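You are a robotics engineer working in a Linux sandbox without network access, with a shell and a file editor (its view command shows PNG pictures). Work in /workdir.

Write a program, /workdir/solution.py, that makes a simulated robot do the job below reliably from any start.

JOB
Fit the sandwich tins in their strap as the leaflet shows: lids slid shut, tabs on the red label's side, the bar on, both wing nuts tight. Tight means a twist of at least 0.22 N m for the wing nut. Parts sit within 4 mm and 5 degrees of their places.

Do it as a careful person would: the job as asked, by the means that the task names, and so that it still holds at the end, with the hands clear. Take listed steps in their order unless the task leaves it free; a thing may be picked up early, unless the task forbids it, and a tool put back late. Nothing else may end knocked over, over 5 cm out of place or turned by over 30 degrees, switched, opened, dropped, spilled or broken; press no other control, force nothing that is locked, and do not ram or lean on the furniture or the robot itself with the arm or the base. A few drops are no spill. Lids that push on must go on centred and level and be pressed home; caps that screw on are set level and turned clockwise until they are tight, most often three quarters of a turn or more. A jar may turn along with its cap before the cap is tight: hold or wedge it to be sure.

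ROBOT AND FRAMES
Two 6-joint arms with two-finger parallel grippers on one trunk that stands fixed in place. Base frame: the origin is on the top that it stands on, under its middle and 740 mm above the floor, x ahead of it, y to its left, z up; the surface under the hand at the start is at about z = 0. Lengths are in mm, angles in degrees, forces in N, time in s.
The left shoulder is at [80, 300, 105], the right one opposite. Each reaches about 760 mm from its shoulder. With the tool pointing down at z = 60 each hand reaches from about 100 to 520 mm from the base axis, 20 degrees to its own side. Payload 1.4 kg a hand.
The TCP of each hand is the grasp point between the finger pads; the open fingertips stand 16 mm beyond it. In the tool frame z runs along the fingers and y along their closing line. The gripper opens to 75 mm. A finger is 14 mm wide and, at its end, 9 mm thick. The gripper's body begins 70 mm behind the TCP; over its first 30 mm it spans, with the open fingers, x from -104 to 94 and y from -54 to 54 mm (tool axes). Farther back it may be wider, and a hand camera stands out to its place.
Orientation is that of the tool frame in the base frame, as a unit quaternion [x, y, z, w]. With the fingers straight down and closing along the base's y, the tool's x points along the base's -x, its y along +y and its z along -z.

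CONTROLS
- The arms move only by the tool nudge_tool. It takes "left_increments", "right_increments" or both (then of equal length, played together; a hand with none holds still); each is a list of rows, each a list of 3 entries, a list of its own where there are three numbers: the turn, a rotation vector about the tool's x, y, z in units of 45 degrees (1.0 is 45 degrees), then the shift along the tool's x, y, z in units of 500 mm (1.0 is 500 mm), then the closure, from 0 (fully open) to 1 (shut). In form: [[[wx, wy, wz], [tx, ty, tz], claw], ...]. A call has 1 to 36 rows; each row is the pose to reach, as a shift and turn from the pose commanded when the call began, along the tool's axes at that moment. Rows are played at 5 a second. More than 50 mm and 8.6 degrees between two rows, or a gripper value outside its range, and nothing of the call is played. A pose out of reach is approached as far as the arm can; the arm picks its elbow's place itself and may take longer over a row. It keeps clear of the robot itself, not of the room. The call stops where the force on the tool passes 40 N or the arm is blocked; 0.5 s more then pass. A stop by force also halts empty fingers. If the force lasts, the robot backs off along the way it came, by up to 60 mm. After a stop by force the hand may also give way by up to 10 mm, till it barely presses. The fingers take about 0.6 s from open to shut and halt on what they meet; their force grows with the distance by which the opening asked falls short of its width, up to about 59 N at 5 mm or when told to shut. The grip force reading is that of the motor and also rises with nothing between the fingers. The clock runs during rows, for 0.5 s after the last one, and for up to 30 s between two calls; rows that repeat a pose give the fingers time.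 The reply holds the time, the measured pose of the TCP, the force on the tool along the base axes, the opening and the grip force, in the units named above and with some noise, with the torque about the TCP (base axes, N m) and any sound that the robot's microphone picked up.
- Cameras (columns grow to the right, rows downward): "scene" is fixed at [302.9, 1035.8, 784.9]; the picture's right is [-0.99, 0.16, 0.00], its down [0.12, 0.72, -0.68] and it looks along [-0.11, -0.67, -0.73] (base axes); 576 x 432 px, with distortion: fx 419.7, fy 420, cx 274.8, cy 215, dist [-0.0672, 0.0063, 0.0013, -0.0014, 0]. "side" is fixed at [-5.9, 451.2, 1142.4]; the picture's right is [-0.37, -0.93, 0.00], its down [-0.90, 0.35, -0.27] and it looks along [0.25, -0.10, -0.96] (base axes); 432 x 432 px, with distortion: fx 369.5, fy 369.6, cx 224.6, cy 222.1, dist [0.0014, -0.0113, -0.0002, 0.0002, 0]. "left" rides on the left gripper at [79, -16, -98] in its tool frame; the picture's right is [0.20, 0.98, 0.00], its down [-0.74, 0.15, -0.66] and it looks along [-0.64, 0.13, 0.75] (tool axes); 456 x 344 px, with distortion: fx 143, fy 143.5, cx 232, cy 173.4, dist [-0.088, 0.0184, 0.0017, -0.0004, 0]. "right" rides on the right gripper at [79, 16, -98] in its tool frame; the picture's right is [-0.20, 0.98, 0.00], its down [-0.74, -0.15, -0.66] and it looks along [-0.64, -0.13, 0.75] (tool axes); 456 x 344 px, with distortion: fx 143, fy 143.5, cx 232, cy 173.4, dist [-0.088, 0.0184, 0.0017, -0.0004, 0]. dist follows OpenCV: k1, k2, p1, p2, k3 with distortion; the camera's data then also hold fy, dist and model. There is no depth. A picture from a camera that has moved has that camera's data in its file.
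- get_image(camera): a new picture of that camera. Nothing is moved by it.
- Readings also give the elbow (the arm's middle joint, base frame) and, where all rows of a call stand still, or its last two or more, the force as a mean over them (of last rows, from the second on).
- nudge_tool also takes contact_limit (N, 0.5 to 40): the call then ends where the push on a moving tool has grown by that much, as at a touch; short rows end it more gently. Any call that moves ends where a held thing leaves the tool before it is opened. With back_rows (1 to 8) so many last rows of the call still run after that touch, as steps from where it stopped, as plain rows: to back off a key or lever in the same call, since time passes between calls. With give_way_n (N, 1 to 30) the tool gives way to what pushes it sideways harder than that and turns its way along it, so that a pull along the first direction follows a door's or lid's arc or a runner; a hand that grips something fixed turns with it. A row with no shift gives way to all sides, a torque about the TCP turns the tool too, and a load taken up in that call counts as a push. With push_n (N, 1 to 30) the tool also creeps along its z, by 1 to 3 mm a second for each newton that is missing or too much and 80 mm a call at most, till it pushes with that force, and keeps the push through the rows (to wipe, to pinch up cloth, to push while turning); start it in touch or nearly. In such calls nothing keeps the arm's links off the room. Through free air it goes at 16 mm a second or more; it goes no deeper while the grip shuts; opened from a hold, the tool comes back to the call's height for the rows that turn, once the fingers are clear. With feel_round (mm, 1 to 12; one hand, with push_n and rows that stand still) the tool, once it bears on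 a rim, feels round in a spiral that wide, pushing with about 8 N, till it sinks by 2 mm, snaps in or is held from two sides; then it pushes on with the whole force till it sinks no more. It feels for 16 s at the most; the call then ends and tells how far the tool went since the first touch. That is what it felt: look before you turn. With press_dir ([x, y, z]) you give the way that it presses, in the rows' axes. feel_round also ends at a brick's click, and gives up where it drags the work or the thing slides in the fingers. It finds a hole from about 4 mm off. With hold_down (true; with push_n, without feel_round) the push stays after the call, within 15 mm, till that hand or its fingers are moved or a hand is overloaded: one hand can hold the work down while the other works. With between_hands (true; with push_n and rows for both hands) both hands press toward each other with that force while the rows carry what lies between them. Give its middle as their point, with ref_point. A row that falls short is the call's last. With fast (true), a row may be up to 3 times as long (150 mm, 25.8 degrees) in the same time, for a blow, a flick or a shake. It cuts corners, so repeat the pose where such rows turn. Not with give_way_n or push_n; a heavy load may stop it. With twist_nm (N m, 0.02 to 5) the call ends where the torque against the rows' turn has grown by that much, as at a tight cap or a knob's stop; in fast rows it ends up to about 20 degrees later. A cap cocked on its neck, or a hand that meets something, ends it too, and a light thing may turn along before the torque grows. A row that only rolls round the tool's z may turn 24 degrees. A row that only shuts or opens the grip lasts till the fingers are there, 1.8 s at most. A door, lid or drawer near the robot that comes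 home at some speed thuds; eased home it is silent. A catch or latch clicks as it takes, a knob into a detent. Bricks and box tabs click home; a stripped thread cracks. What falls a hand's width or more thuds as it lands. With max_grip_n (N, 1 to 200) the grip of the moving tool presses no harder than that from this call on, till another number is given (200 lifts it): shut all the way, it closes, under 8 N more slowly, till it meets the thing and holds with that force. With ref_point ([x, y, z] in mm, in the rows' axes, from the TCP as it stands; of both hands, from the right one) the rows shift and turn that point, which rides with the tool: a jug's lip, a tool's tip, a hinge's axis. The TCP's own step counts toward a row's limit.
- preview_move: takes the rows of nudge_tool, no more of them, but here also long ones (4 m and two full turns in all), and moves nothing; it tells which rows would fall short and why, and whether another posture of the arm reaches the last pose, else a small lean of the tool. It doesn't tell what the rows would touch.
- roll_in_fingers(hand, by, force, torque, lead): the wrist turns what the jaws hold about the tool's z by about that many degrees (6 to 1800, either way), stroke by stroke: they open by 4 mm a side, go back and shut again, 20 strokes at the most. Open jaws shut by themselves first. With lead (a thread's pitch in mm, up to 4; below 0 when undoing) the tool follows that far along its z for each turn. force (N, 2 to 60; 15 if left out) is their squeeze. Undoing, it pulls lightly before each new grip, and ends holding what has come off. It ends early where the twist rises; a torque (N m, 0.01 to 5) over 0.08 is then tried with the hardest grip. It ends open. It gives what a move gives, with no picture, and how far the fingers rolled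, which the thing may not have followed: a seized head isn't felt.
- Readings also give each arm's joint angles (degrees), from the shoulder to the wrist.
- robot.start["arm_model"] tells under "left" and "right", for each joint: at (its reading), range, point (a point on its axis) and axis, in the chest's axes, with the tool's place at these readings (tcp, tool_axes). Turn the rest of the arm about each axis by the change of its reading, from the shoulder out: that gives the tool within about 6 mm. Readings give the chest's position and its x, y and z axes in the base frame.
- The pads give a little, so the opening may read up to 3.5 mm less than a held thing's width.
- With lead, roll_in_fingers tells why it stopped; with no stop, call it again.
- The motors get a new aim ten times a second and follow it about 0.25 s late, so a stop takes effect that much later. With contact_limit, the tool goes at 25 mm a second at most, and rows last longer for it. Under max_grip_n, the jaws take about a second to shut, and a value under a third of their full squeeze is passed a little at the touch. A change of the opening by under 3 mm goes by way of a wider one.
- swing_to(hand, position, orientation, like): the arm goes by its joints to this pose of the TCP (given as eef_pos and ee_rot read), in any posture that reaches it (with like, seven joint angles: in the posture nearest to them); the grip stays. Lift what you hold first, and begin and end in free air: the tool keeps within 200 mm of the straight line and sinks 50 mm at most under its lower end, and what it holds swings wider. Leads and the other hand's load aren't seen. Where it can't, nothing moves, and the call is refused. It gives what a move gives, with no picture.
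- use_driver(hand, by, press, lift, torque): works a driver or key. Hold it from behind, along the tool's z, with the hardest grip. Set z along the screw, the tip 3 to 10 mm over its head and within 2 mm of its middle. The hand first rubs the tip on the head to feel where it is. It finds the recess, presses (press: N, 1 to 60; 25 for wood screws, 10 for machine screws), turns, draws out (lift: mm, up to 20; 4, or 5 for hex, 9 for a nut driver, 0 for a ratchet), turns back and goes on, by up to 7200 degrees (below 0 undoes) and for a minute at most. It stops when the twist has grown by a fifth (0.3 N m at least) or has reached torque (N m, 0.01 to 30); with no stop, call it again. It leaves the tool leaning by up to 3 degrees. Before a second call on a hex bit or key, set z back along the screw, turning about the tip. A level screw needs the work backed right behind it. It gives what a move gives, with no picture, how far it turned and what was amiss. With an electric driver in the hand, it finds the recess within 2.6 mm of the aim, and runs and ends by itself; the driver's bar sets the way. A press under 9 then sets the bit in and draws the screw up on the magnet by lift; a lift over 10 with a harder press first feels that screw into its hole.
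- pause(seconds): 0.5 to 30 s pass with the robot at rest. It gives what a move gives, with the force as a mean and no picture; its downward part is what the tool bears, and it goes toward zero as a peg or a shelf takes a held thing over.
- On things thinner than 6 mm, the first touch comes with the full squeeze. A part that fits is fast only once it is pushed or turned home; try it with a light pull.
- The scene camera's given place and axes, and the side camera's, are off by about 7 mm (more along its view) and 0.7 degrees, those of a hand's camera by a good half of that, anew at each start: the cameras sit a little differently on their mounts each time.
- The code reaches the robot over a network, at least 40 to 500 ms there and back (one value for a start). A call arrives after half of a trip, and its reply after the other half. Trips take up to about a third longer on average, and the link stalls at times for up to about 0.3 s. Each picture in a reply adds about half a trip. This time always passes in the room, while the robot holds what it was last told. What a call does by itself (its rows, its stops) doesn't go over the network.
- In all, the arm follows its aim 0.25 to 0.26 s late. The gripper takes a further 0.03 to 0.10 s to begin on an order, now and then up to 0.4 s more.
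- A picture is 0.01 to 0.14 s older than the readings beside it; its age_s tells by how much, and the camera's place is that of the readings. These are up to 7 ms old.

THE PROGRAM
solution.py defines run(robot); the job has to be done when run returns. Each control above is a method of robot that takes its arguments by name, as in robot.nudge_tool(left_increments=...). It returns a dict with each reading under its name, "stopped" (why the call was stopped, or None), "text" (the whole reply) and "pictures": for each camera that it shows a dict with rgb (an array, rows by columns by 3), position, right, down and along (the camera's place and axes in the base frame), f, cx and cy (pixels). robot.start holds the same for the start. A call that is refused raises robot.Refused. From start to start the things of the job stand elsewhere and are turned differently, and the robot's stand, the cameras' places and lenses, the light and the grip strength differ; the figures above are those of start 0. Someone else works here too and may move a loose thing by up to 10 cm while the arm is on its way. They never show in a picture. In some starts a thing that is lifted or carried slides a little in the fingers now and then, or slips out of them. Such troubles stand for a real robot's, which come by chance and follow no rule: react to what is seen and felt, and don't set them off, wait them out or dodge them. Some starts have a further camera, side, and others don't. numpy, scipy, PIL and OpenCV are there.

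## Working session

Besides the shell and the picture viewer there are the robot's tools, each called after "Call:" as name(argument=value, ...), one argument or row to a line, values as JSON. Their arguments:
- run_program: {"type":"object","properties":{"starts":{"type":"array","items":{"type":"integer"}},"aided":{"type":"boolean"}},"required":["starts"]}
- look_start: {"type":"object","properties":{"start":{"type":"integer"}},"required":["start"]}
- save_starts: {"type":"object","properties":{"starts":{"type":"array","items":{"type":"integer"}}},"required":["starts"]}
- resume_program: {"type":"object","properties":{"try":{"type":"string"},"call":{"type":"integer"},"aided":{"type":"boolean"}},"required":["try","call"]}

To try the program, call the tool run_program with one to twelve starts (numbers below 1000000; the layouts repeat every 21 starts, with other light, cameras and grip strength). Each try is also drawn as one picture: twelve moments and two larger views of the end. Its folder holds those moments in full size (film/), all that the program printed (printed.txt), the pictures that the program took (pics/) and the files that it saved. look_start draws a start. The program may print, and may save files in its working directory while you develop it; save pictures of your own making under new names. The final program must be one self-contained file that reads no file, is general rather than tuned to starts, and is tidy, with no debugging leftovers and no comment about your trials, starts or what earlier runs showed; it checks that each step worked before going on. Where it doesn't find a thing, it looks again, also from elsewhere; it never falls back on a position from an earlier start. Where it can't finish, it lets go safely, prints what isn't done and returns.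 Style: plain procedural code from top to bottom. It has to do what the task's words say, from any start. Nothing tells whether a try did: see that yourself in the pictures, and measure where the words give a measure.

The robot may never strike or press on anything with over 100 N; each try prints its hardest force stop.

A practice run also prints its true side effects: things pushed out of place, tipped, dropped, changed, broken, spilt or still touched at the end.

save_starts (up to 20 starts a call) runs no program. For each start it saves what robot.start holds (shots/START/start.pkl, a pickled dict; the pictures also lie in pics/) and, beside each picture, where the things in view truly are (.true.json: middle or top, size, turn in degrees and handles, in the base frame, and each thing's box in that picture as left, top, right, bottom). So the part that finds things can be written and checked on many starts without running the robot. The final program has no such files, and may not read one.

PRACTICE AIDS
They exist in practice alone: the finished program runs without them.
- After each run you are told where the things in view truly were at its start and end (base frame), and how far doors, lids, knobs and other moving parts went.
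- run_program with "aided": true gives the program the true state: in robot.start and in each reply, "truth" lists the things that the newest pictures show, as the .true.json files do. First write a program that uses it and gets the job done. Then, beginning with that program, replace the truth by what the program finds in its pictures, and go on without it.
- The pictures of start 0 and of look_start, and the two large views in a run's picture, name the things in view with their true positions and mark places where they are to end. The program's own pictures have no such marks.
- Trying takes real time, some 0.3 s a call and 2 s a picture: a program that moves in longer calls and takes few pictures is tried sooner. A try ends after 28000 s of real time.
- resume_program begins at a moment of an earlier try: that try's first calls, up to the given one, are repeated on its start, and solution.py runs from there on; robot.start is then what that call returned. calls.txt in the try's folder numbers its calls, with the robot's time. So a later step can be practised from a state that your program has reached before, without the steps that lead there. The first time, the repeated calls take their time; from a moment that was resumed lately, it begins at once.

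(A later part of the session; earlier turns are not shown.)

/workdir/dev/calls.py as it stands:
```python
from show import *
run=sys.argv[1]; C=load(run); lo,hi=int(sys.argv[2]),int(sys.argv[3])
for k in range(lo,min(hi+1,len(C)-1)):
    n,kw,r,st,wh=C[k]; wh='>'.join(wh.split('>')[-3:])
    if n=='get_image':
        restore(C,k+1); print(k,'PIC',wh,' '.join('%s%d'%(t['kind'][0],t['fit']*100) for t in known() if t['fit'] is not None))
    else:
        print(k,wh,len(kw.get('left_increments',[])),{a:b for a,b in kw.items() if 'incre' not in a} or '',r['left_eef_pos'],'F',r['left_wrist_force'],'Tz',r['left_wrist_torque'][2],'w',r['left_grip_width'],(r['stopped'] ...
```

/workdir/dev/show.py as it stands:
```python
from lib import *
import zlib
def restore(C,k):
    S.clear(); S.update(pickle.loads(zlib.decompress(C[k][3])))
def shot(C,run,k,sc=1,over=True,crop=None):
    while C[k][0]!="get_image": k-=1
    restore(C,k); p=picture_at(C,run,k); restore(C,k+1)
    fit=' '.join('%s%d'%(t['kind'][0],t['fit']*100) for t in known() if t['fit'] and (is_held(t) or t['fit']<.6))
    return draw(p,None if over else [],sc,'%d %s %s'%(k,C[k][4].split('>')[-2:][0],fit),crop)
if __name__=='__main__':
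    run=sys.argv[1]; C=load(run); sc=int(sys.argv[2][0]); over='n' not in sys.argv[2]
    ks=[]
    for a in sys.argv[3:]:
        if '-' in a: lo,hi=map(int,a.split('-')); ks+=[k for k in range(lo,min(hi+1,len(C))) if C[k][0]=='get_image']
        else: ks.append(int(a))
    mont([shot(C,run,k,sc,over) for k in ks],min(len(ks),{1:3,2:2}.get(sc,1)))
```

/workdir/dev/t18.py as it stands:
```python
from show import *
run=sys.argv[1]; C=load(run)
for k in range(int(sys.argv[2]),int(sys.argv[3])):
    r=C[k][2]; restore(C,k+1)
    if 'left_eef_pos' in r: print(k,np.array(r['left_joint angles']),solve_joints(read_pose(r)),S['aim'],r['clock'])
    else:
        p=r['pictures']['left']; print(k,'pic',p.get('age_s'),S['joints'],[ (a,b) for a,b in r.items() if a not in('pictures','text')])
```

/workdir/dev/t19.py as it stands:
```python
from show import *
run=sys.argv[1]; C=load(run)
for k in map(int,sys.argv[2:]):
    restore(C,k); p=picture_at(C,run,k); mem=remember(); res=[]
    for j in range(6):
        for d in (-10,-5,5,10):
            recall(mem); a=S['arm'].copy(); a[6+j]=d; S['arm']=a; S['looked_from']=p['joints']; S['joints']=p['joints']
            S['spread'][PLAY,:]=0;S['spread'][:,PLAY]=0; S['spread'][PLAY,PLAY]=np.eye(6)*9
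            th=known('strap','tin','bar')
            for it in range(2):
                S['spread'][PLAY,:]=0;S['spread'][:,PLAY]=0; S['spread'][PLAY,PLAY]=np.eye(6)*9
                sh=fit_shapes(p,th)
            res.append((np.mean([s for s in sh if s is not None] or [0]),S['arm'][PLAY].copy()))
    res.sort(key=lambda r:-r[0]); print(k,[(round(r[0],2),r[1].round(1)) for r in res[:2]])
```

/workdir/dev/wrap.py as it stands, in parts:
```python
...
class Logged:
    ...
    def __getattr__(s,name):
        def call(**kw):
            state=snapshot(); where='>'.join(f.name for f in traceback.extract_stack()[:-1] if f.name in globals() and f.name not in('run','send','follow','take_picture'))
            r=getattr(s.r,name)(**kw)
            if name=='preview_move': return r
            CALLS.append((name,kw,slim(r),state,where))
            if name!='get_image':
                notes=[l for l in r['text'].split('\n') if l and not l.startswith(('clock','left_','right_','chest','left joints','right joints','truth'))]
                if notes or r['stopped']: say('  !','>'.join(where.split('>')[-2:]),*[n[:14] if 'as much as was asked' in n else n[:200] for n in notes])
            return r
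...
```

```bash
cd /workdir/runs; for r in 021_start26 021_start51; do echo == $r; grep -v -E "stopped in row$|grip (tin|lid)|held|preview|^#[0-9]* lid|lower tin|left (tin|lid)" $r/log.txt | cut -c1-150 | tail -n +1 | head -100; done
```

```text
== 021_start26
#26 plan tin 300 [(0, 56, 0, False)]
#39 carry tin 22 10 [24, 22, 26, 31, 33, 33, 33, 33, 33, 33, 33, 36]
#40 DROP tin 11 23 [199.4 340.4  32.7]
#44 LOST tin 0.6
#47 REFIND tin (array([ -2.3,  22.5,   0. ,   0. ,   0. , 171.3]), np.float64(0.85))
#47 AGAIN tin
#47 plan tin 146 [(10, 56, 10, False)]
#60 carry tin 13 10 [33, 32, 30, 32, 33, 33, 36]
#73 plan tin 366 [(0, 56, 0, False)]
#88 carry tin 24 10 [24, 22, 22, 22, 22, 31, 33, 33, 33, 33, 33, 33, 36]
#89 DROP tin 20 25 [233.6 285.   32.1]
#93 SLIP? tin 0.17 0.66 [ 7.  -0.3 -8.5 -0.1 20.7 -0.2]
#93 carry tin 5 12 [55, 33, 36]
#95 SLIP? tin 0.43 0.62 [ 3.4 -0.1  2.2  0.  -1.   0. ]
#97 SLIP? tin 0.43 0.64 [-3.4 -0.   0.7  0.  11.7 -0. ]
#98   ! home_in>ease left hand out of reach, approached as far as the arm can: row 2 (row 2: joint 4 at its end (1 is at the shoulder); short by 1.0 m
#99 SLIP? tin 0.44 0.71 [ -5.7  -0.1 -15.4   0.1 -19.6  -0.1]
#101 SLIP? tin 0.57 0.53 [0. 0. 0. 0. 0. 0.]
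#105 SLIP? tin 0.25 0.75 [-16.3   0.2  -1.5  -0.1 -10.9   0. ]
#106 AGAIN tin
#106 NO LOW PATH 16.4
#108 SLIP? tin 0.7 0.76 [-5.3 -0.  -2.8  0.1 -2.8 -0.1]
#110 SLIP? tin 0.77 0.85 [-5.9  0.1  3.9 -0.1  4.5 -0.2]
#117 plan tin 407 [(0, 56, 0, False)]
#130 carry tin 22 10 [23, 22, 22, 22, 22, 22, 31, 33, 33, 33, 33, 36]
#131 DROP tin 7 23 [270.8 538.5  21.3]
#135 LOST tin 0.0
#138 REFIND tin (array([25.3, 10.1,  0. ,  0. ,  0. ,  0.2]), np.float64(0.82))
#138 AGAIN tin
#138 plan tin 316 [(0, 56, 0, False)]
#151 carry tin 16 10 [25, 22, 22, 22, 33, 33, 33, 33, 36]
#162 plan tin 550 [(30, 56, 30, False)]
#175 carry tin 17 10 [26, 22, 22, 22, 32, 33, 33, 33, 36]
#188 plan lid 366 [(0, 61, 0, False)]
#207 carry lid 11 10 [22, 22, 22, 31, 31, 60]
#208 DROP lid 5 12 [195.2  54.9  21.3]
#212 LOST lid 0.1
#215 REFIND lid (array([  2.1, -20.1,   0. ,   0. ,   0. ,  -0.8]), np.float64(0.85))
#215 AGAIN lid
#215 plan lid 279 [(0, 61, 0, False)]
#234 carry lid 6 10 [23, 31, 60, 60]
#257 plan lid 463 [(10, 61, 10, False)]
#276 carry lid 19 10 [22, 22, 22, 22, 22, 22, 31, 31, 31, 61]
#277 DROP lid 15 20 [177.6 159.2  32.9]
#281 LOST lid 0.3
#284 REFIND lid (array([  4.2, -29. ,   0. ,   0. ,   0. ,   2.2]), np.float64(0.63))
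#284 REFIND lid (array([  4.2, -29. ,   0. ,   0. ,   0. ,   2.2]), np.float64(0.63))
#290 FALLEN lid [np.float64(0.85), np.float64(0.85), np.float64(0.84), np.float64(0.85), np.float64(0.85)] [178.1 161.2  10.9 -22.   -2.3   6.3]
#290 AGAIN lid
#290 plan lid 182 [(64, 3.8, 30, True)]
#303 carry lid 5 11 [30, 33, 34]
#310 plan lid 250 [(0, 61, 0, False)]
#328 plan lid 250 [(10, 61, 10, False)]
#347 carry lid 9 10 [31, 31, 31, 31, 62]
#361 AGAIN lid
#361 carry lid 9 10 [58, 30, 31, 31, 31]
#368 plan lid 249 [(10, 61, 10, False)]
#387 carry lid 9 10 [31, 31, 31, 31, 62]
#410 plan lid 495 [(0, 61, 0, False)]
#428 plan lid 495 [(6, 61, 5, False)]
#447 carry lid 25 11 [22, 22, 22, 22, 22, 22, 22, 22, 23, 30, 31, 57, 62]
#449 DROP lid 21 26 [172.6 224.9  30.2]
#453 LOST lid 0.0
#456 REFIND lid (array([-12.9, -20.9,   0. ,   0. ,   0. ,   1.8]), np.float64(0.86))
#456 AGAIN lid
#456 plan lid 135 [(11, 61, 10, False)]
#475 carry lid 6 12 [28, 80, 80, 62]
#502 plan lid 587 [(55, 61, 55, False)]
#517 carry lid 31 2 [24, 22, 22, 22, 22, 22, 22, 22, 28, 30, 30, 76, 81, 81, 81, 64]
#517 ROUTE -2.36 [np.float64(31.298089927463963), np.float64(4.378211429580997)]
#519   ! carry_low>travel left hand out of reach, approached as far as the arm can: row 4 (row 4: the arm would meet the robot's body; short by 14.0 m
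#520 NO LOW PATH 2.05
#521   ! carry_low>travel left hand out of reach, approached as far as the arm can: row 1 (row 1: the arm would meet the robot's body; short by 12.0 m
#522 NO LOW PATH 2.12
#523   ! carry_low>travel left hand out of reach, approached as far as the arm can: row 1 (row 1: the arm would meet the robot's body; short by 11.0 m
#524 carry lid 9 7 [83, 61, 28, 22, 22]
#525   ! carry_low>carry_low left hand out of reach, approached as far as the arm can: row 2 (row 2: the arm would meet the robot's body; short by 15.
#527   ! set_down>move left hand out of reach, approached as far as the arm can: row 1 (row 1: the arm would meet the robot's body; short by 10.0 mm a
#528   ! set_down>press left hand out of reach, approached as far as the arm can: row 1 (row 1: the arm would meet the robot's body; short by 3.0 mm a
#529   ! set_down>press left hand out of reach, approached as far as the arm can: row 1 (row 1: the arm would meet the robot's body; short by 3.0 mm a
#531   ! set_down>move left hand out of reach, approached as far as the arm can: row 6 (row 6: joint 4 at its end (1 is at the shoulder); short by 8.0
#532 AGAIN lid
#532 plan lid 181 [(25, 61, 25, False)]
#540 plan lid 174 [(10, 61, 10, False)]
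#553 NO LOW PATH 14.43
#553 ROUTE -1.63 [np.float64(3.222990370200717), np.float64(8.189397156440558)]
#563 SLIP? lid 0.75 0.78 [-0.2  0.  -0.1 -0.   1.8 -0.2]
#575 gauge [126.1  10.2  14.    0.   -0.   -0.3] 0.78
#577 gauge [126.    9.9  14.    0.   -0.   -0.3] 0.8
#577 plan bar 381 [(37, 21.6, 10, False)]
#587 grip bar [ 1.  -0.8 -0.1  0.3  0.  -0.3] 0.86 [-1.0, 0.5, 0.2]
#590 carry bar 8 10 [37, 67, 67, 87, 91]
#591 DROP bar 8 9 [315.6 275.   89.4]
#595 LOST bar 0.0
#598 REFIND bar (array([ 106.4, -197.9,    0. ,    0. ,    0. ,   39.5]), np.float64(0.68))
#598 AGAIN bar
#601 REFIND bar (array([ 141.9, -226.3,    0. ,   -0. ,    0. ,  -32.5]), np.float64(0.58))
#601 gauge [ 361.3 -281.2   14.     0.    -0.     7. ] 0.58
== 021_start51
#26 plan tin 289 [(0, 56, 0, False)]
#41 carry tin 21 10 [25, 22, 22, 22, 33, 33, 33, 33, 33, 33, 36]
#42 DROP tin 9 22 [197.3 374.5  33.8]
#46 LOST tin 0.4
#49 REFIND tin (array([  5.6,  24.8,   0. ,   0. ,   0. , 174.4]), np.float64(0.67))
#49 AGAIN tin
#49 plan tin 168 [(0, 56, 0, False)]
#62 carry tin 13 10 [33, 33, 33, 33, 33, 33, 36]
#73 plan tin 393 [(0, 56, 0, False)]
#88 carry tin 23 10 [25, 22, 22, 22, 22, 22, 22, 31, 33, 33, 33, 36]
#89 DROP tin 8 24 [221.6 512.5  21.2]
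#93 LOST tin 0.7
#96 AGAIN tin
#96 plan tin 265 [(0, 56, 0, False)]
#109 carry tin 17 10 [24, 22, 22, 33, 33, 33, 33, 33, 36]
#120 plan tin 422 [(0, 56, 0, False)]
#133 LOST tin 19.9
#136 plan tin 426 [(10, 56, 10, False)]
#154 plan tin 427 [(10, 56, 10, False)]
#169 carry tin 20 10 [27, 22, 22, 22, 22, 22, 22, 33, 33, 33, 36]
#170 DROP tin 17 21 [242.7 372.5  33.1]
#174 SLIP? tin 0.17 0.46 [  0.   0.  -0.   0. -30.  -0.]
#174 carry tin 12 10 [72, 33, 33, 22, 22, 22, 22]
#176 SLIP? tin 0.15 0.45 [ 0.  0.  0.  0. 15. -0.]
#180 REFIND tin (array([-47.9,   5.6,   0. ,   0. ,   0. , 170.3]), np.float64(0.82))
#180 AGAIN tin
#180 plan tin 275 [(0, 56, 0, False)]
#193 carry tin 13 10 [23, 22, 22, 31, 33, 33, 36]
#203 SLIP? tin 0.76 0.8 [-0.3  0.1  0.9 -0.1  1.6 -0. ]
#209 plan tin 511 [(20, 56, 20, False)]
#212 REFIND tin None
#212 REFIND tin None
#213   ! pictures_from>travel stops so far: 1, the hardest at 40 N stopped in row 4 (left hand): the force on the tool passed its limit at 40 N (the r
#214   ! travel>move stops so far: 1, the hardest at 40 N
#216   ! locate>pictures_from stops so far: 1, the hardest at 40 N
#218   ! locate>pictures_from stops so far: 1, the hardest at 40 N
#219 FALLEN tin [np.float64(0.88), 0, np.float64(0.83), np.float64(0.82), 0] [379.6 576.5   0.    0.    0.   -1.9]
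#219 replan tin 88.39 3.96
#219 plan tin 423 [(0, 56, 0, False)]
#220   ! grasp>set_opening stops so far: 1, the hardest at 40 N
#221   ! grasp>travel stops so far: 1, the hardest at 40 N
#223   ! grasp>move stops so far: 1, the hardest at 40 N
#224   ! grasp>ease stops so far: 1, the hardest at 40 N
#226   ! grasp>ease stops so far: 1, the hardest at 40 N
#228   ! grasp>ease stops so far: 1, the hardest at 40 N
#230   ! close_on>set_opening stops so far: 1, the hardest at 40 N
#232 LOST tin 11.8
#233   ! let_go>set_opening stops so far: 1, the hardest at 40 N
#234   ! set_down>move stops so far: 1, the hardest at 40 N
#235 plan tin 420 [(10, 56, 10, False)]
#236   ! grasp>set_opening stops so far: 1, the hardest at 40 N
#237   ! grasp>travel stops so far: 1, the hardest at 40 N
#239   ! grasp>move stops so far: 1, the hardest at 40 N
#240   ! grasp>ease stops so far: 1, the hardest at 40 N
#242   ! grasp>ease stops so far: 1, the hardest at 40 N
#244   ! grasp>ease stops so far: 1, the hardest at 40 N
#246   ! close_on>set_opening stops so far: 1, the hardest at 40 N
#247   ! pick>move stops so far: 1, the hardest at 40 N
#248 carry tin 18 10 [24, 22, 22, 22, 22, 22, 33, 33, 34, 36]
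#249   ! carry_low>carry_low stops so far: 1, the hardest at 40 N
#251   ! bring>move stops so far: 1, the hardest at 40 N
#253   ! home_in>ease stops so far: 1, the hardest at 40 N
#257   ! let_go>set_opening stops so far: 1, the hardest at 40 N
#258   ! leave>move stops so far: 1, the hardest at 40 N
#259 plan lid 309 [(0, 61, 0, False)]
#260   ! grasp>set_opening stops so far: 1, the hardest at 40 N
#261   ! grasp>travel stops so far: 1, the hardest at 40 N
#263   ! grasp>move stops so far: 1, the hardest at 40 N
#264   ! grasp>ease stops so far: 1, the hardest at 40 N
#266   ! grasp>ease stops so far: 1, the hardest at 40 N
#270   ! grasp>ease stops so far: 1, the hardest at 40 N
#272   ! grasp>ease stops so far: 1, the hardest at 40 N
#274   ! grasp>ease stops so far: 1, the hardest at 40 N
#276   ! close_on>set_opening stops so far: 2, the hardest at 40 N stopped in row 1 (left hand): the force on the tool passed its limit at 40 N (the r
#276 BAD WIDTH lid 68.6 61
#277   ! close_on>set_opening stops so far: 2, the hardest at 40 N
#278   ! grasp>move stops so far: 2, the hardest at 40 N
#279 plan lid 310 [(5, 61, 5, False)]
#280   ! grasp>set_opening stops so far: 2, the hardest at 40 N
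#281   ! grasp>travel stops so far: 2, the hardest at 40 N
#283   ! grasp>move stops so far: 2, the hardest at 40 N
#284   ! grasp>ease stops so far: 2, the hardest at 40 N
#286   ! grasp>ease stops so far: 2, the hardest at 40 N
#290   ! grasp>ease stops so far: 2, the hardest at 40 N
#292   ! grasp>ease stops so far: 2, the hardest at 40 N
#296   ! close_on>set_opening stops so far: 2, the hardest at 40 N
#297   ! pick>move stops so far: 2, the hardest at 40 N
#298 carry lid 10 10 [24, 31, 31, 31, 59, 61]
#299   ! carry_low>carry_low stops so far: 2, the hardest at 40 N
#299 DROP lid 9 11 [195.3 151.6  58. ]
#300   ! carry_low>carry_low stops so far: 2, the hardest at 40 N
#301   ! carry_low>set_opening stops so far: 2, the hardest at 40 N
#302   ! carry_low>move stops so far: 2, the hardest at 40 N
#303 LOST lid 0.1
#304   ! let_go>set_opening stops so far: 2, the hardest at 40 N
#305   ! set_down>move stops so far: 2, the hardest at 40 N
#306 AGAIN lid
#306 plan lid 211 [(20, 61, 20, False)]
#307   ! grasp>set_opening stops so far: 2, the hardest at 40 N
#308   ! grasp>travel stops so far: 2, the hardest at 40 N
```

```bash
cd /workdir/dev; export OMP_NUM_THREADS=1; sed -i "s/'truth'))\]/'truth','stops so far'))]/" wrap.py; python t18.py 021_start51 209 216 | cut -c1-150; python calls.py 021_start51 209 215 | cut -c1-200; python calls.py 021_start51 128 134 | cut -c1-200;  python calls.py 021_start51 270 278 | cut -c1-200; python t19.py 021_start51 212; python show.py 021_start51 1 212 215 131 133 232 275
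```

```text
209 pic 0.048 [ -4.79   6.2  105.93  63.58  90.85  -7.32] [('stopped', None), ('taken', '')]
210 [ -4.8   6.2   0.  105.8  63.7  90.9  -7.3] [ -4.81   6.19 105.8   63.78  90.82  -7.36] [ -4.91   6.16 105.87  63.66  90.77  -7.09] 330.1
211 [-40.4  59.8   0.   23.   71.5  79.8 -37.7] [-40.47  59.76  23.05  71.48  79.72 -37.76] [-40.63  59.76  23.05  71.48  79.48 -37.9 ] 337.9
212 pic 0.027 [-40.44  59.72  24.18  71.23  79.72 -37.76] [('stopped', None), ('taken', '')]
213 [-39.9  59.3   0.   25.8  73.   80.  -37.3] [-39.95  59.24  25.82  72.99  79.92 -37.29] [-39.88  59.1   25.92  72.77  80.11 -37.04] 343.5
214 [-40.   54.5   0.   25.6  73.   79.8 -37.3] [-39.99  54.47  25.75  72.89  79.78 -37.3 ] [-39.89  54.47  25.68  73.16  80.04 -37.04] 344.9
215 pic 0.036 [-40.    54.07  26.57  72.62  79.7  -37.32] [('stopped', None), ('taken', '')]
209 PIC seat_tin>leave>look s74 t85 t84 t85 t84 l82 b85
210 pick>grasp>set_opening 4  [330.7, 330.8, 88.6] F [-1.4, -0.6, -1.1] Tz 0.02 w 69.3 
211 pick>grasp>travel 31  [486.2, 659.4, 94.6] F [-13.8, -11.1, -10.0] Tz 0.01 w 69.3 
212 PIC grasp>locate>look t16
213 locate>pictures_from>travel 26  [478.8, 647.1, 83.0] F [3.2, 2.0, 0.2] Tz 0.02 w 69.3 stopped in row 4 (left hand): the force on the tool passed i
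214 pictures_from>travel>move 4  [479.3, 647.4, 127.2] F [1.0, 2.9, 1.2] Tz 0.01 w 69.3 
215 PIC grasp>locate>pictures_from t16
128 PIC pick>grasp>look s67 t79 b85
129 pick>grasp>ease 2 {'contact_limit': 6.0} [262.4, 697.7, 49.7] F [-0.5, -0.8, 0.4] Tz 0.0 w 69.2 
130 PIC pick>grasp>look s60 t77 b86
131 grasp>close_on>set_opening 4 {'max_grip_n': 40} [262.8, 698.6, 49.6] F [-1.9, -1.9, -0.1] Tz 0.03 w 55.4 
132 fetch>pick>move 3  [263.9, 698.7, 77.1] F [0.2, 0.3, 0.6] Tz -0.02 w 19.9 stopped in row 3 (left hand): the held thing left the tool; 
133 PIC pick>see_held>look s74 t33 b78
134 set_down>let_go>set_opening 4  [263.7, 698.8, 77.9] F [0.0, 0.3, -0.6] Tz -0.03 w 65.8 
270 pick>grasp>ease 1 {'contact_limit': 6.0} [194.8, -11.5, 23.5] F [1.3, -1.2, 7.4] Tz -0.08 w 74.5 
271 PIC pick>grasp>look s77 t84 t79 t85 t84 l82 l75 l84 l74 n79
272 pick>grasp>ease 1 {'contact_limit': 6.0} [194.7, -11.8, 23.3] F [1.9, 2.6, 5.3] Tz 0.03 w 74.1 
273 PIC pick>grasp>look s79 t82 t80 t86 t84 l82 l78 l80 l75 n79
274 pick>grasp>ease 1 {'contact_limit': 6.0} [194.4, -11.9, 23.2] F [3.7, 2.6, 10.8] Tz 0.04 w 74.1 
275 PIC pick>grasp>look s80 t84 t80 t85 t84 l82 l77 l84 l75 n81
276 grasp>close_on>set_opening 4 {'max_grip_n': 55} [194.6, -14.6, 24.5] F [0.8, -0.9, 3.2] Tz 0.0 w 68.6 stopped in row 1 (left hand): the force on the tool passed i
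277 grasp>close_on>set_opening 4  [194.2, -16.8, 25.4] F [1.4, -1.0, 3.9] Tz -0.02 w 74.3 
278 pick>grasp>move 3  [194.6, -9.4, 58.4] F [0.2, 0.2, -0.8] Tz 0.04 w 74.1 
212 [(np.float64(0.46), array([ 1.6, -4.4, -0.3, -0.2,  5. ,  4.7])), (np.float64(0.38), array([ 0. ,  0.2, -5.1, -0.2,  0.2,  3.3]))]
```

View /workdir/view/a.png

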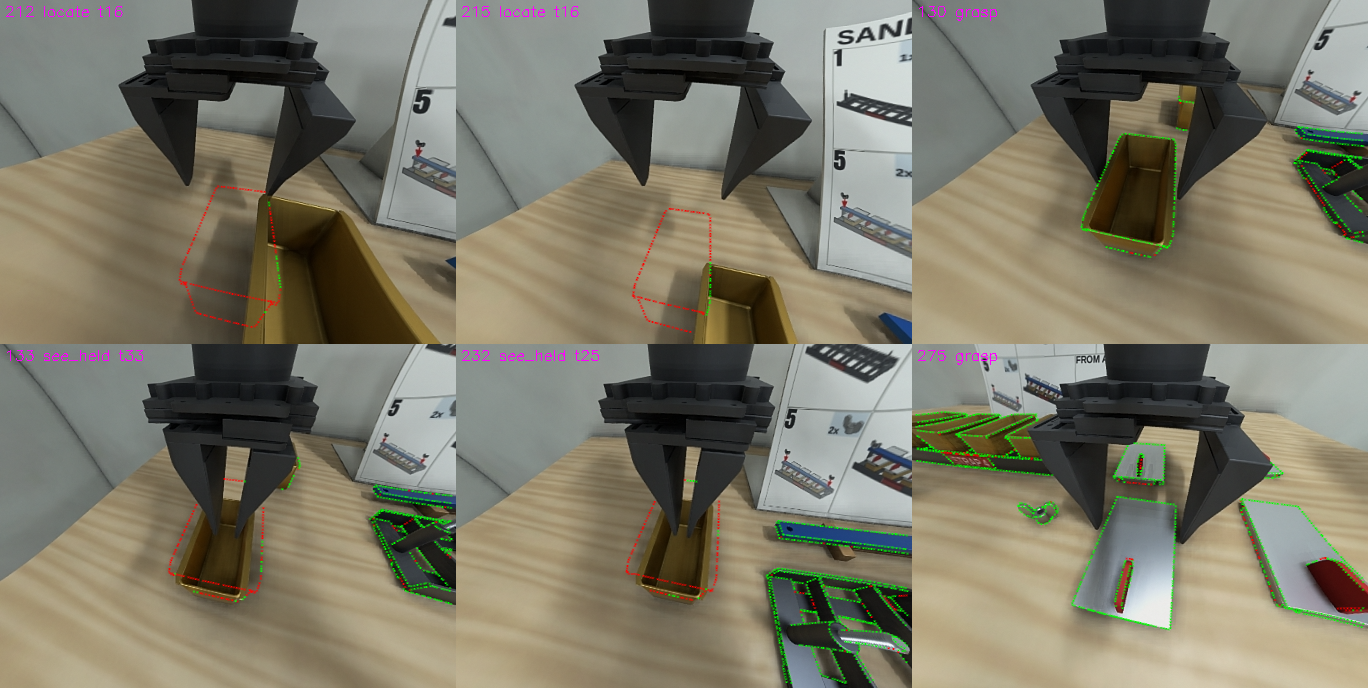

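```bash
cd /workdir/runs; grep -h "grip lid" 021*/log.txt | cut -c1-90; sed -i 's/ stops so far: [0-9]*, the hardest at [0-9]* N//' 021_start51/log.txt; grep -v -E "stopped in row$|grip (tin|lid)|held|preview|^#[0-9]* lid|lower tin|left (tin|lid)|! [a-z_>]*$" 021_start51/log.txt | sed 's/np.float64//g' | cut -c1-150 | awk -F'[# ]' '$2>300' | head -120
```

```text
#204 grip lid [ 0.1  1.  -1.6  0.   0.1 -0.1] 0.82 [0.5, 2.7, 7.2]
#231 grip lid [ 0.6 -0.8 -1.8  0.1  0.4 -0.2] 0.83 [-0.7, 0.4, 1.6]
#273 grip lid [-0.1 -0.5 -2.5  0.2 -0.1  0.1] 0.79 [-1.7, 1.1, 0.7]
#300 grip lid [-0.1  0.9  0.5 -0.1 -0.  -0.2] 0.82 [0.2, 0.5, 0.1]
#326 grip lid [-0.5  0.9 -3.1 -0.4 -0.3  0.1] 0.83 [-2.3, -0.3, 1.3]
#344 grip lid [ 0.3  0.1 -1.8  0.1  0.1 -0.1] 0.84 [0.3, -1.0, 1.7]
#384 grip lid [-0.7  0.6 -1.6  0.1 -0.1 -0.1] 0.84 [0.3, -0.2, 3.1]
#426 grip lid [-0.5 -1.3 -3.   0.5 -0.1  0.1] 0.83 [-3.2, 4.2, 0.0]
#444 grip lid [ 0.  -1.  -2.2  0.2 -0.  -0. ] 0.83 [-1.1, 2.0, 2.1]
#472 grip lid [ 0.5  0.  -1.7 -0.  -0.1 -0.1] 0.8 [0.6, 1.0, 2.2]
#514 grip lid [-0.9  0.4 -1.1 -0.3 -0.5  0.1] 0.81 [-0.2, -0.5, 0.0]
#538 grip lid [-14.8  -7.3 -14.8   0.1   0.   -0.3] 0.66 [0.8, 0.9, 0.5]
#550 grip lid [-0.5  0.  -1.3 -0.  -0.1 -0.3] 0.8 [0.6, 0.0, 3.0]
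#275 grip lid [-0.5  0.6 -1.9 -0.   0.1 -0.2] 0.83 [3.7, 2.6, 10.8]
#295 grip lid [-0.2 -0.3 -2.   0.  -0.1  0. ] 0.83 [-0.9, 1.1, 1.9]
#325 grip lid [-0.4 -0.3 -2.   0.1  0.1 -0.1] 0.82 [0.0, 0.2, 2.0]
#367 grip lid [ 0.5 -0.5 -2.   0.   0.2  0.1] 0.83 [0.4, 0.8, 1.1]
#405 grip lid [-0.2  0.2 -2.3  0.1 -0.1 -0.1] 0.83 [-1.7, 1.8, -0.1]
#435 grip lid [-1.3 -0.1 -0.2 -0.2  0.1 -0.1] 0.81 [0.1, -0.7, 0.5]
#461 grip lid [ 0.   0.2 -1.9  0.  -0.1  0. ] 0.84 [2.7, -3.2, 9.4]
#501 grip lid [-2.7 -1.8 -3.7 -0.  -0.3  0. ] 0.83 [-1.5, 3.1, -0.5]
#519 grip lid [-0.8 -1.  -3.3  0.3 -0.1 -0.1] 0.83 [-1.6, 2.2, -0.6]
#537 grip lid [-0.4 -0.5 -2.6  0.1  0.2 -0.1] 0.84 [0.9, 0.6, 4.7]
#564 grip lid [  3.9  -1.6 -11.6  -0.6   0.   -0.2] 0.82 [-1.0, 0.0, 2.9]
#576 grip lid [ 0.8 -1.4 -0.4  0.1  0.2  0.2] 0.78 [-0.2, -0.4, 0.4]
#602 grip lid [ 1.  -0.1 -2.  -0.1 -0.1  0. ] 0.82 [1.9, 3.3, 13.4]
#640 grip lid [-1.1 -0.9 -1.4  0.1 -0.2 -0. ] 0.8 [1.3, -3.2, 3.3]
#303 LOST lid 0.1
#306 AGAIN lid
#306 plan lid 211 [(20, 61, 20, False)]
#309 REFIND lid (array([-13.7,  -1.1,   0. ,   0. ,   0. ,   0.2]), (0.84))
#309 replan lid 13.61 0.25
#309 plan lid 202 [(10, 61, 10, False)]
#328 NO LOW PATH 16.99
#328 ROUTE -0.35 [(4.447365606045493), (8.180179042169486)]
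#344 AGAIN lid
#344 carry lid 13 6 [55, 49, 22, 22, 28, 29, 23]
#351 plan lid 300 [(5, 61, 5, False)]
#370 carry lid 14 12 [24, 25, 25, 22, 22, 22, 60, 61]
#389 plan lid 370 [(0, 61, 0, False)]
#408 carry lid 16 10 [24, 22, 33, 33, 31, 31, 29, 60, 61]
#409 DROP lid 8 17 [188.6  92.9  31.6]
#413 LOST lid 0.1
#416 AGAIN lid
#416 plan lid 240 [(10, 61, 10, False)]
#419 REFIND lid None
#425 FALLEN lid [(0.84), (0.84), (0.83), (0.84), (0.84)] [187.9  96.2  11.3  22.6  -0.6  -3. ]
#425 replan lid 11.34 22.64
#425 plan lid 241 [(70, 3.8, 35, True)]
#438 carry lid 6 16 [28, 22, 26, 22]
#445 plan lid 350 [(0, 61, 0, False)]
#464 carry lid 17 12 [22, 22, 22, 22, 22, 22, 22, 55, 62]
#485 plan lid 444 [(0, 61, 0, False)]
#503 plan lid 444 [(5, 61, 5, False)]
#521 plan lid 444 [(10, 61, 10, False)]
#540 carry lid 24 10 [22, 22, 22, 22, 28, 28, 22, 23, 26, 32, 54, 60, 61]
#541 DROP lid 21 25 [193.1 272.9  53.4]
#545 LOST lid 0.1
#548 AGAIN lid
#548 plan lid 138 [(188, 3.8, 80, True)]
#566 plan lid 137 [(181, 3.8, 65, True)]
#579 carry lid 12 11 [57, 60, 60, 60, 22, 22, 22]
#586 plan lid 249 [(10, 61, 10, False)]
#605 carry lid 13 10 [22, 22, 22, 31, 31, 55, 61]
#624 plan lid 527 [(30, 61, 30, False)]
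#643 carry lid 31 10 [23, 23, 22, 22, 22, 28, 30, 30, 25, 25, 78, 79, 81, 78, 80, 64]
#670 gauge [111.6 -18.8  14.   -0.    0.    1.2] 0.82
#672 gauge [111.5 -18.8  14.   -0.    0.    1.2] 0.85
#672 plan bar 363 [(28, 21.6, 10, False)]
#682 grip bar [ 0.1 -0.6 -0.7  0.3  0.   0.1] 0.86 [-0.1, 1.3, 0.1]
#685 carry bar 7 11 [37, 66, 87, 91]
#686 DROP bar 2 8 [401.8 265.6  66.1]
#690 LOST bar 0.2
#693 AGAIN bar
#696 gauge [ 87.2 -15.7  14.   -0.    0.    0.9] 0.84
#698 gauge [ 87.2 -16.4  14.   -0.    0.    1. ] 0.82
#698 plan bar 338 [(29, 21.6, 0, False)]
#708 grip bar [ 0.5  0.5 -0.7  0.1  0.1 -0.3] 0.86 [0.2, -0.3, 1.5]
#711 carry bar 6 10 [64, 65, 87, 91]
#719 lower bar [-0.3  1.8  1.5  0.1 -0.3  0.1] 0.85 [-0.7, -1.1, 0.0]
#722 left bar [-0.   0.1 52.7  0.3 -0.1  0.1] 0.86
#722 plan nut 122 [(49, 14.8, 20, True)]
#725 REFIND nut (array([ -22.7,   28.2,    0. ,   -0. ,   -0. , -173.5]), (0.71))
#725 replan nut 36.19 6.48
#725 plan nut 111 [(49, 14.8, 20, True)]
#735 grip nut [-0.2 -0.7 -0.   0.3 -0.1 -0.3] 0.56 [-0.6, -0.5, 0.7]
#738 SLIP? nut 0.59 0.74 [-0.2 -0.   0.1  0.1  0.3  4.5]
#738 carry nut 9 20 [25, 22, 22, 22, 22]
#739 DROP nut 4 10 [182.2 405.7  21.2]
#743 LOST nut 0.0
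#746 plan nut 171 [(0, 35, 0, False)]
#762 grip nut [ 1.2 -0.2 -3.   0.2  0.1 -0.1] 0.4 [-0.8, -0.2, 0.4]
#764 plan nut 167 [(15, 35, 0, False)]
#780 grip nut [ -0.3   0.7 -16.3   0.2  -0.1  -1.1] 0.75 [-3.3, 1.6, 3.7]
#782 plan nut 166 [(30, 35, 0, False)]
#798 grip nut [  0.1  -0.6 -16.7   0.3   0.1  -0.8] 0.75 [-1.7, -0.7, -0.2]
#800 plan nut 167 [(45, 35, 0, False)]
#816 grip nut [  0.3   0.6 -16.5  -0.   -0.   -0.2] 0.8 [0.3, 0.7, 1.5]
#818 plan nut 167 [(47, 14.8, 20, True)]
#828 grip nut [ 0.1  0.   0.4  0.4  0.1 -0.2] 0.65 [0.5, -1.0, 3.1]
#831 carry nut 6 18 [25, 22, 22, 22]
#838 plan nut 249 [(10, 35, 10, False)]
#848 grip nut [ 0.4 -0.3  0.8 -0.3 -0.1 -0.3] 0.64 [0.9, -0.1, 0.8]
#851 carry nut 35 10 [24, 22, 22, 22, 22, 26, 63, 63, 35, 22, 22, 33, 33, 29, 29, 29, 71, 91]
#854 SLIP? nut 0.57 0.75 [ 0.8  0.   1.7 -0.1  0.  -0. ]
#862 lower nut [-0.3 -0.4  0.2 -0.2 -0.4 -0.1] 0.76 [0.4, 0.0, 4.2]
#864 plan nut 230 [(0, 35, 0, False)]
#867 replan nut 8.49 38.29
#867 plan nut 223 [(0, 35, 0, False)]
#878 grip nut [-0.2 -0.2 -1.4  0.2 -0.4  0.1] 0.77 [0.1, -0.3, 3.0]
#881 carry nut 25 13 [26, 22, 22, 22, 22, 46, 46, 31, 22, 22, 22, 82, 91]
#882 DROP nut 25 26 [312.7 463.3  88.4]
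#886 LOST nut 0.0
#889 REFIND nut (array([ -21.4, -144.6,    0. ,    0. ,    0. ,    7.6]), (0.6))
#889 AGAIN nut
#889 plan nut 319 [(153, 14.8, 50, True)]
#892 REFIND nut (array([-64.7, -83.9,   0. ,   0. ,   0. , 120.5]), (0.5))
#898 FALLEN nut [(0.79), (0.79), (0.74), (0.6), (0.61)] [391.2 250.3   5.7  59.4  59.7 -75.4]
#898 replan nut 80.49 141.91
```

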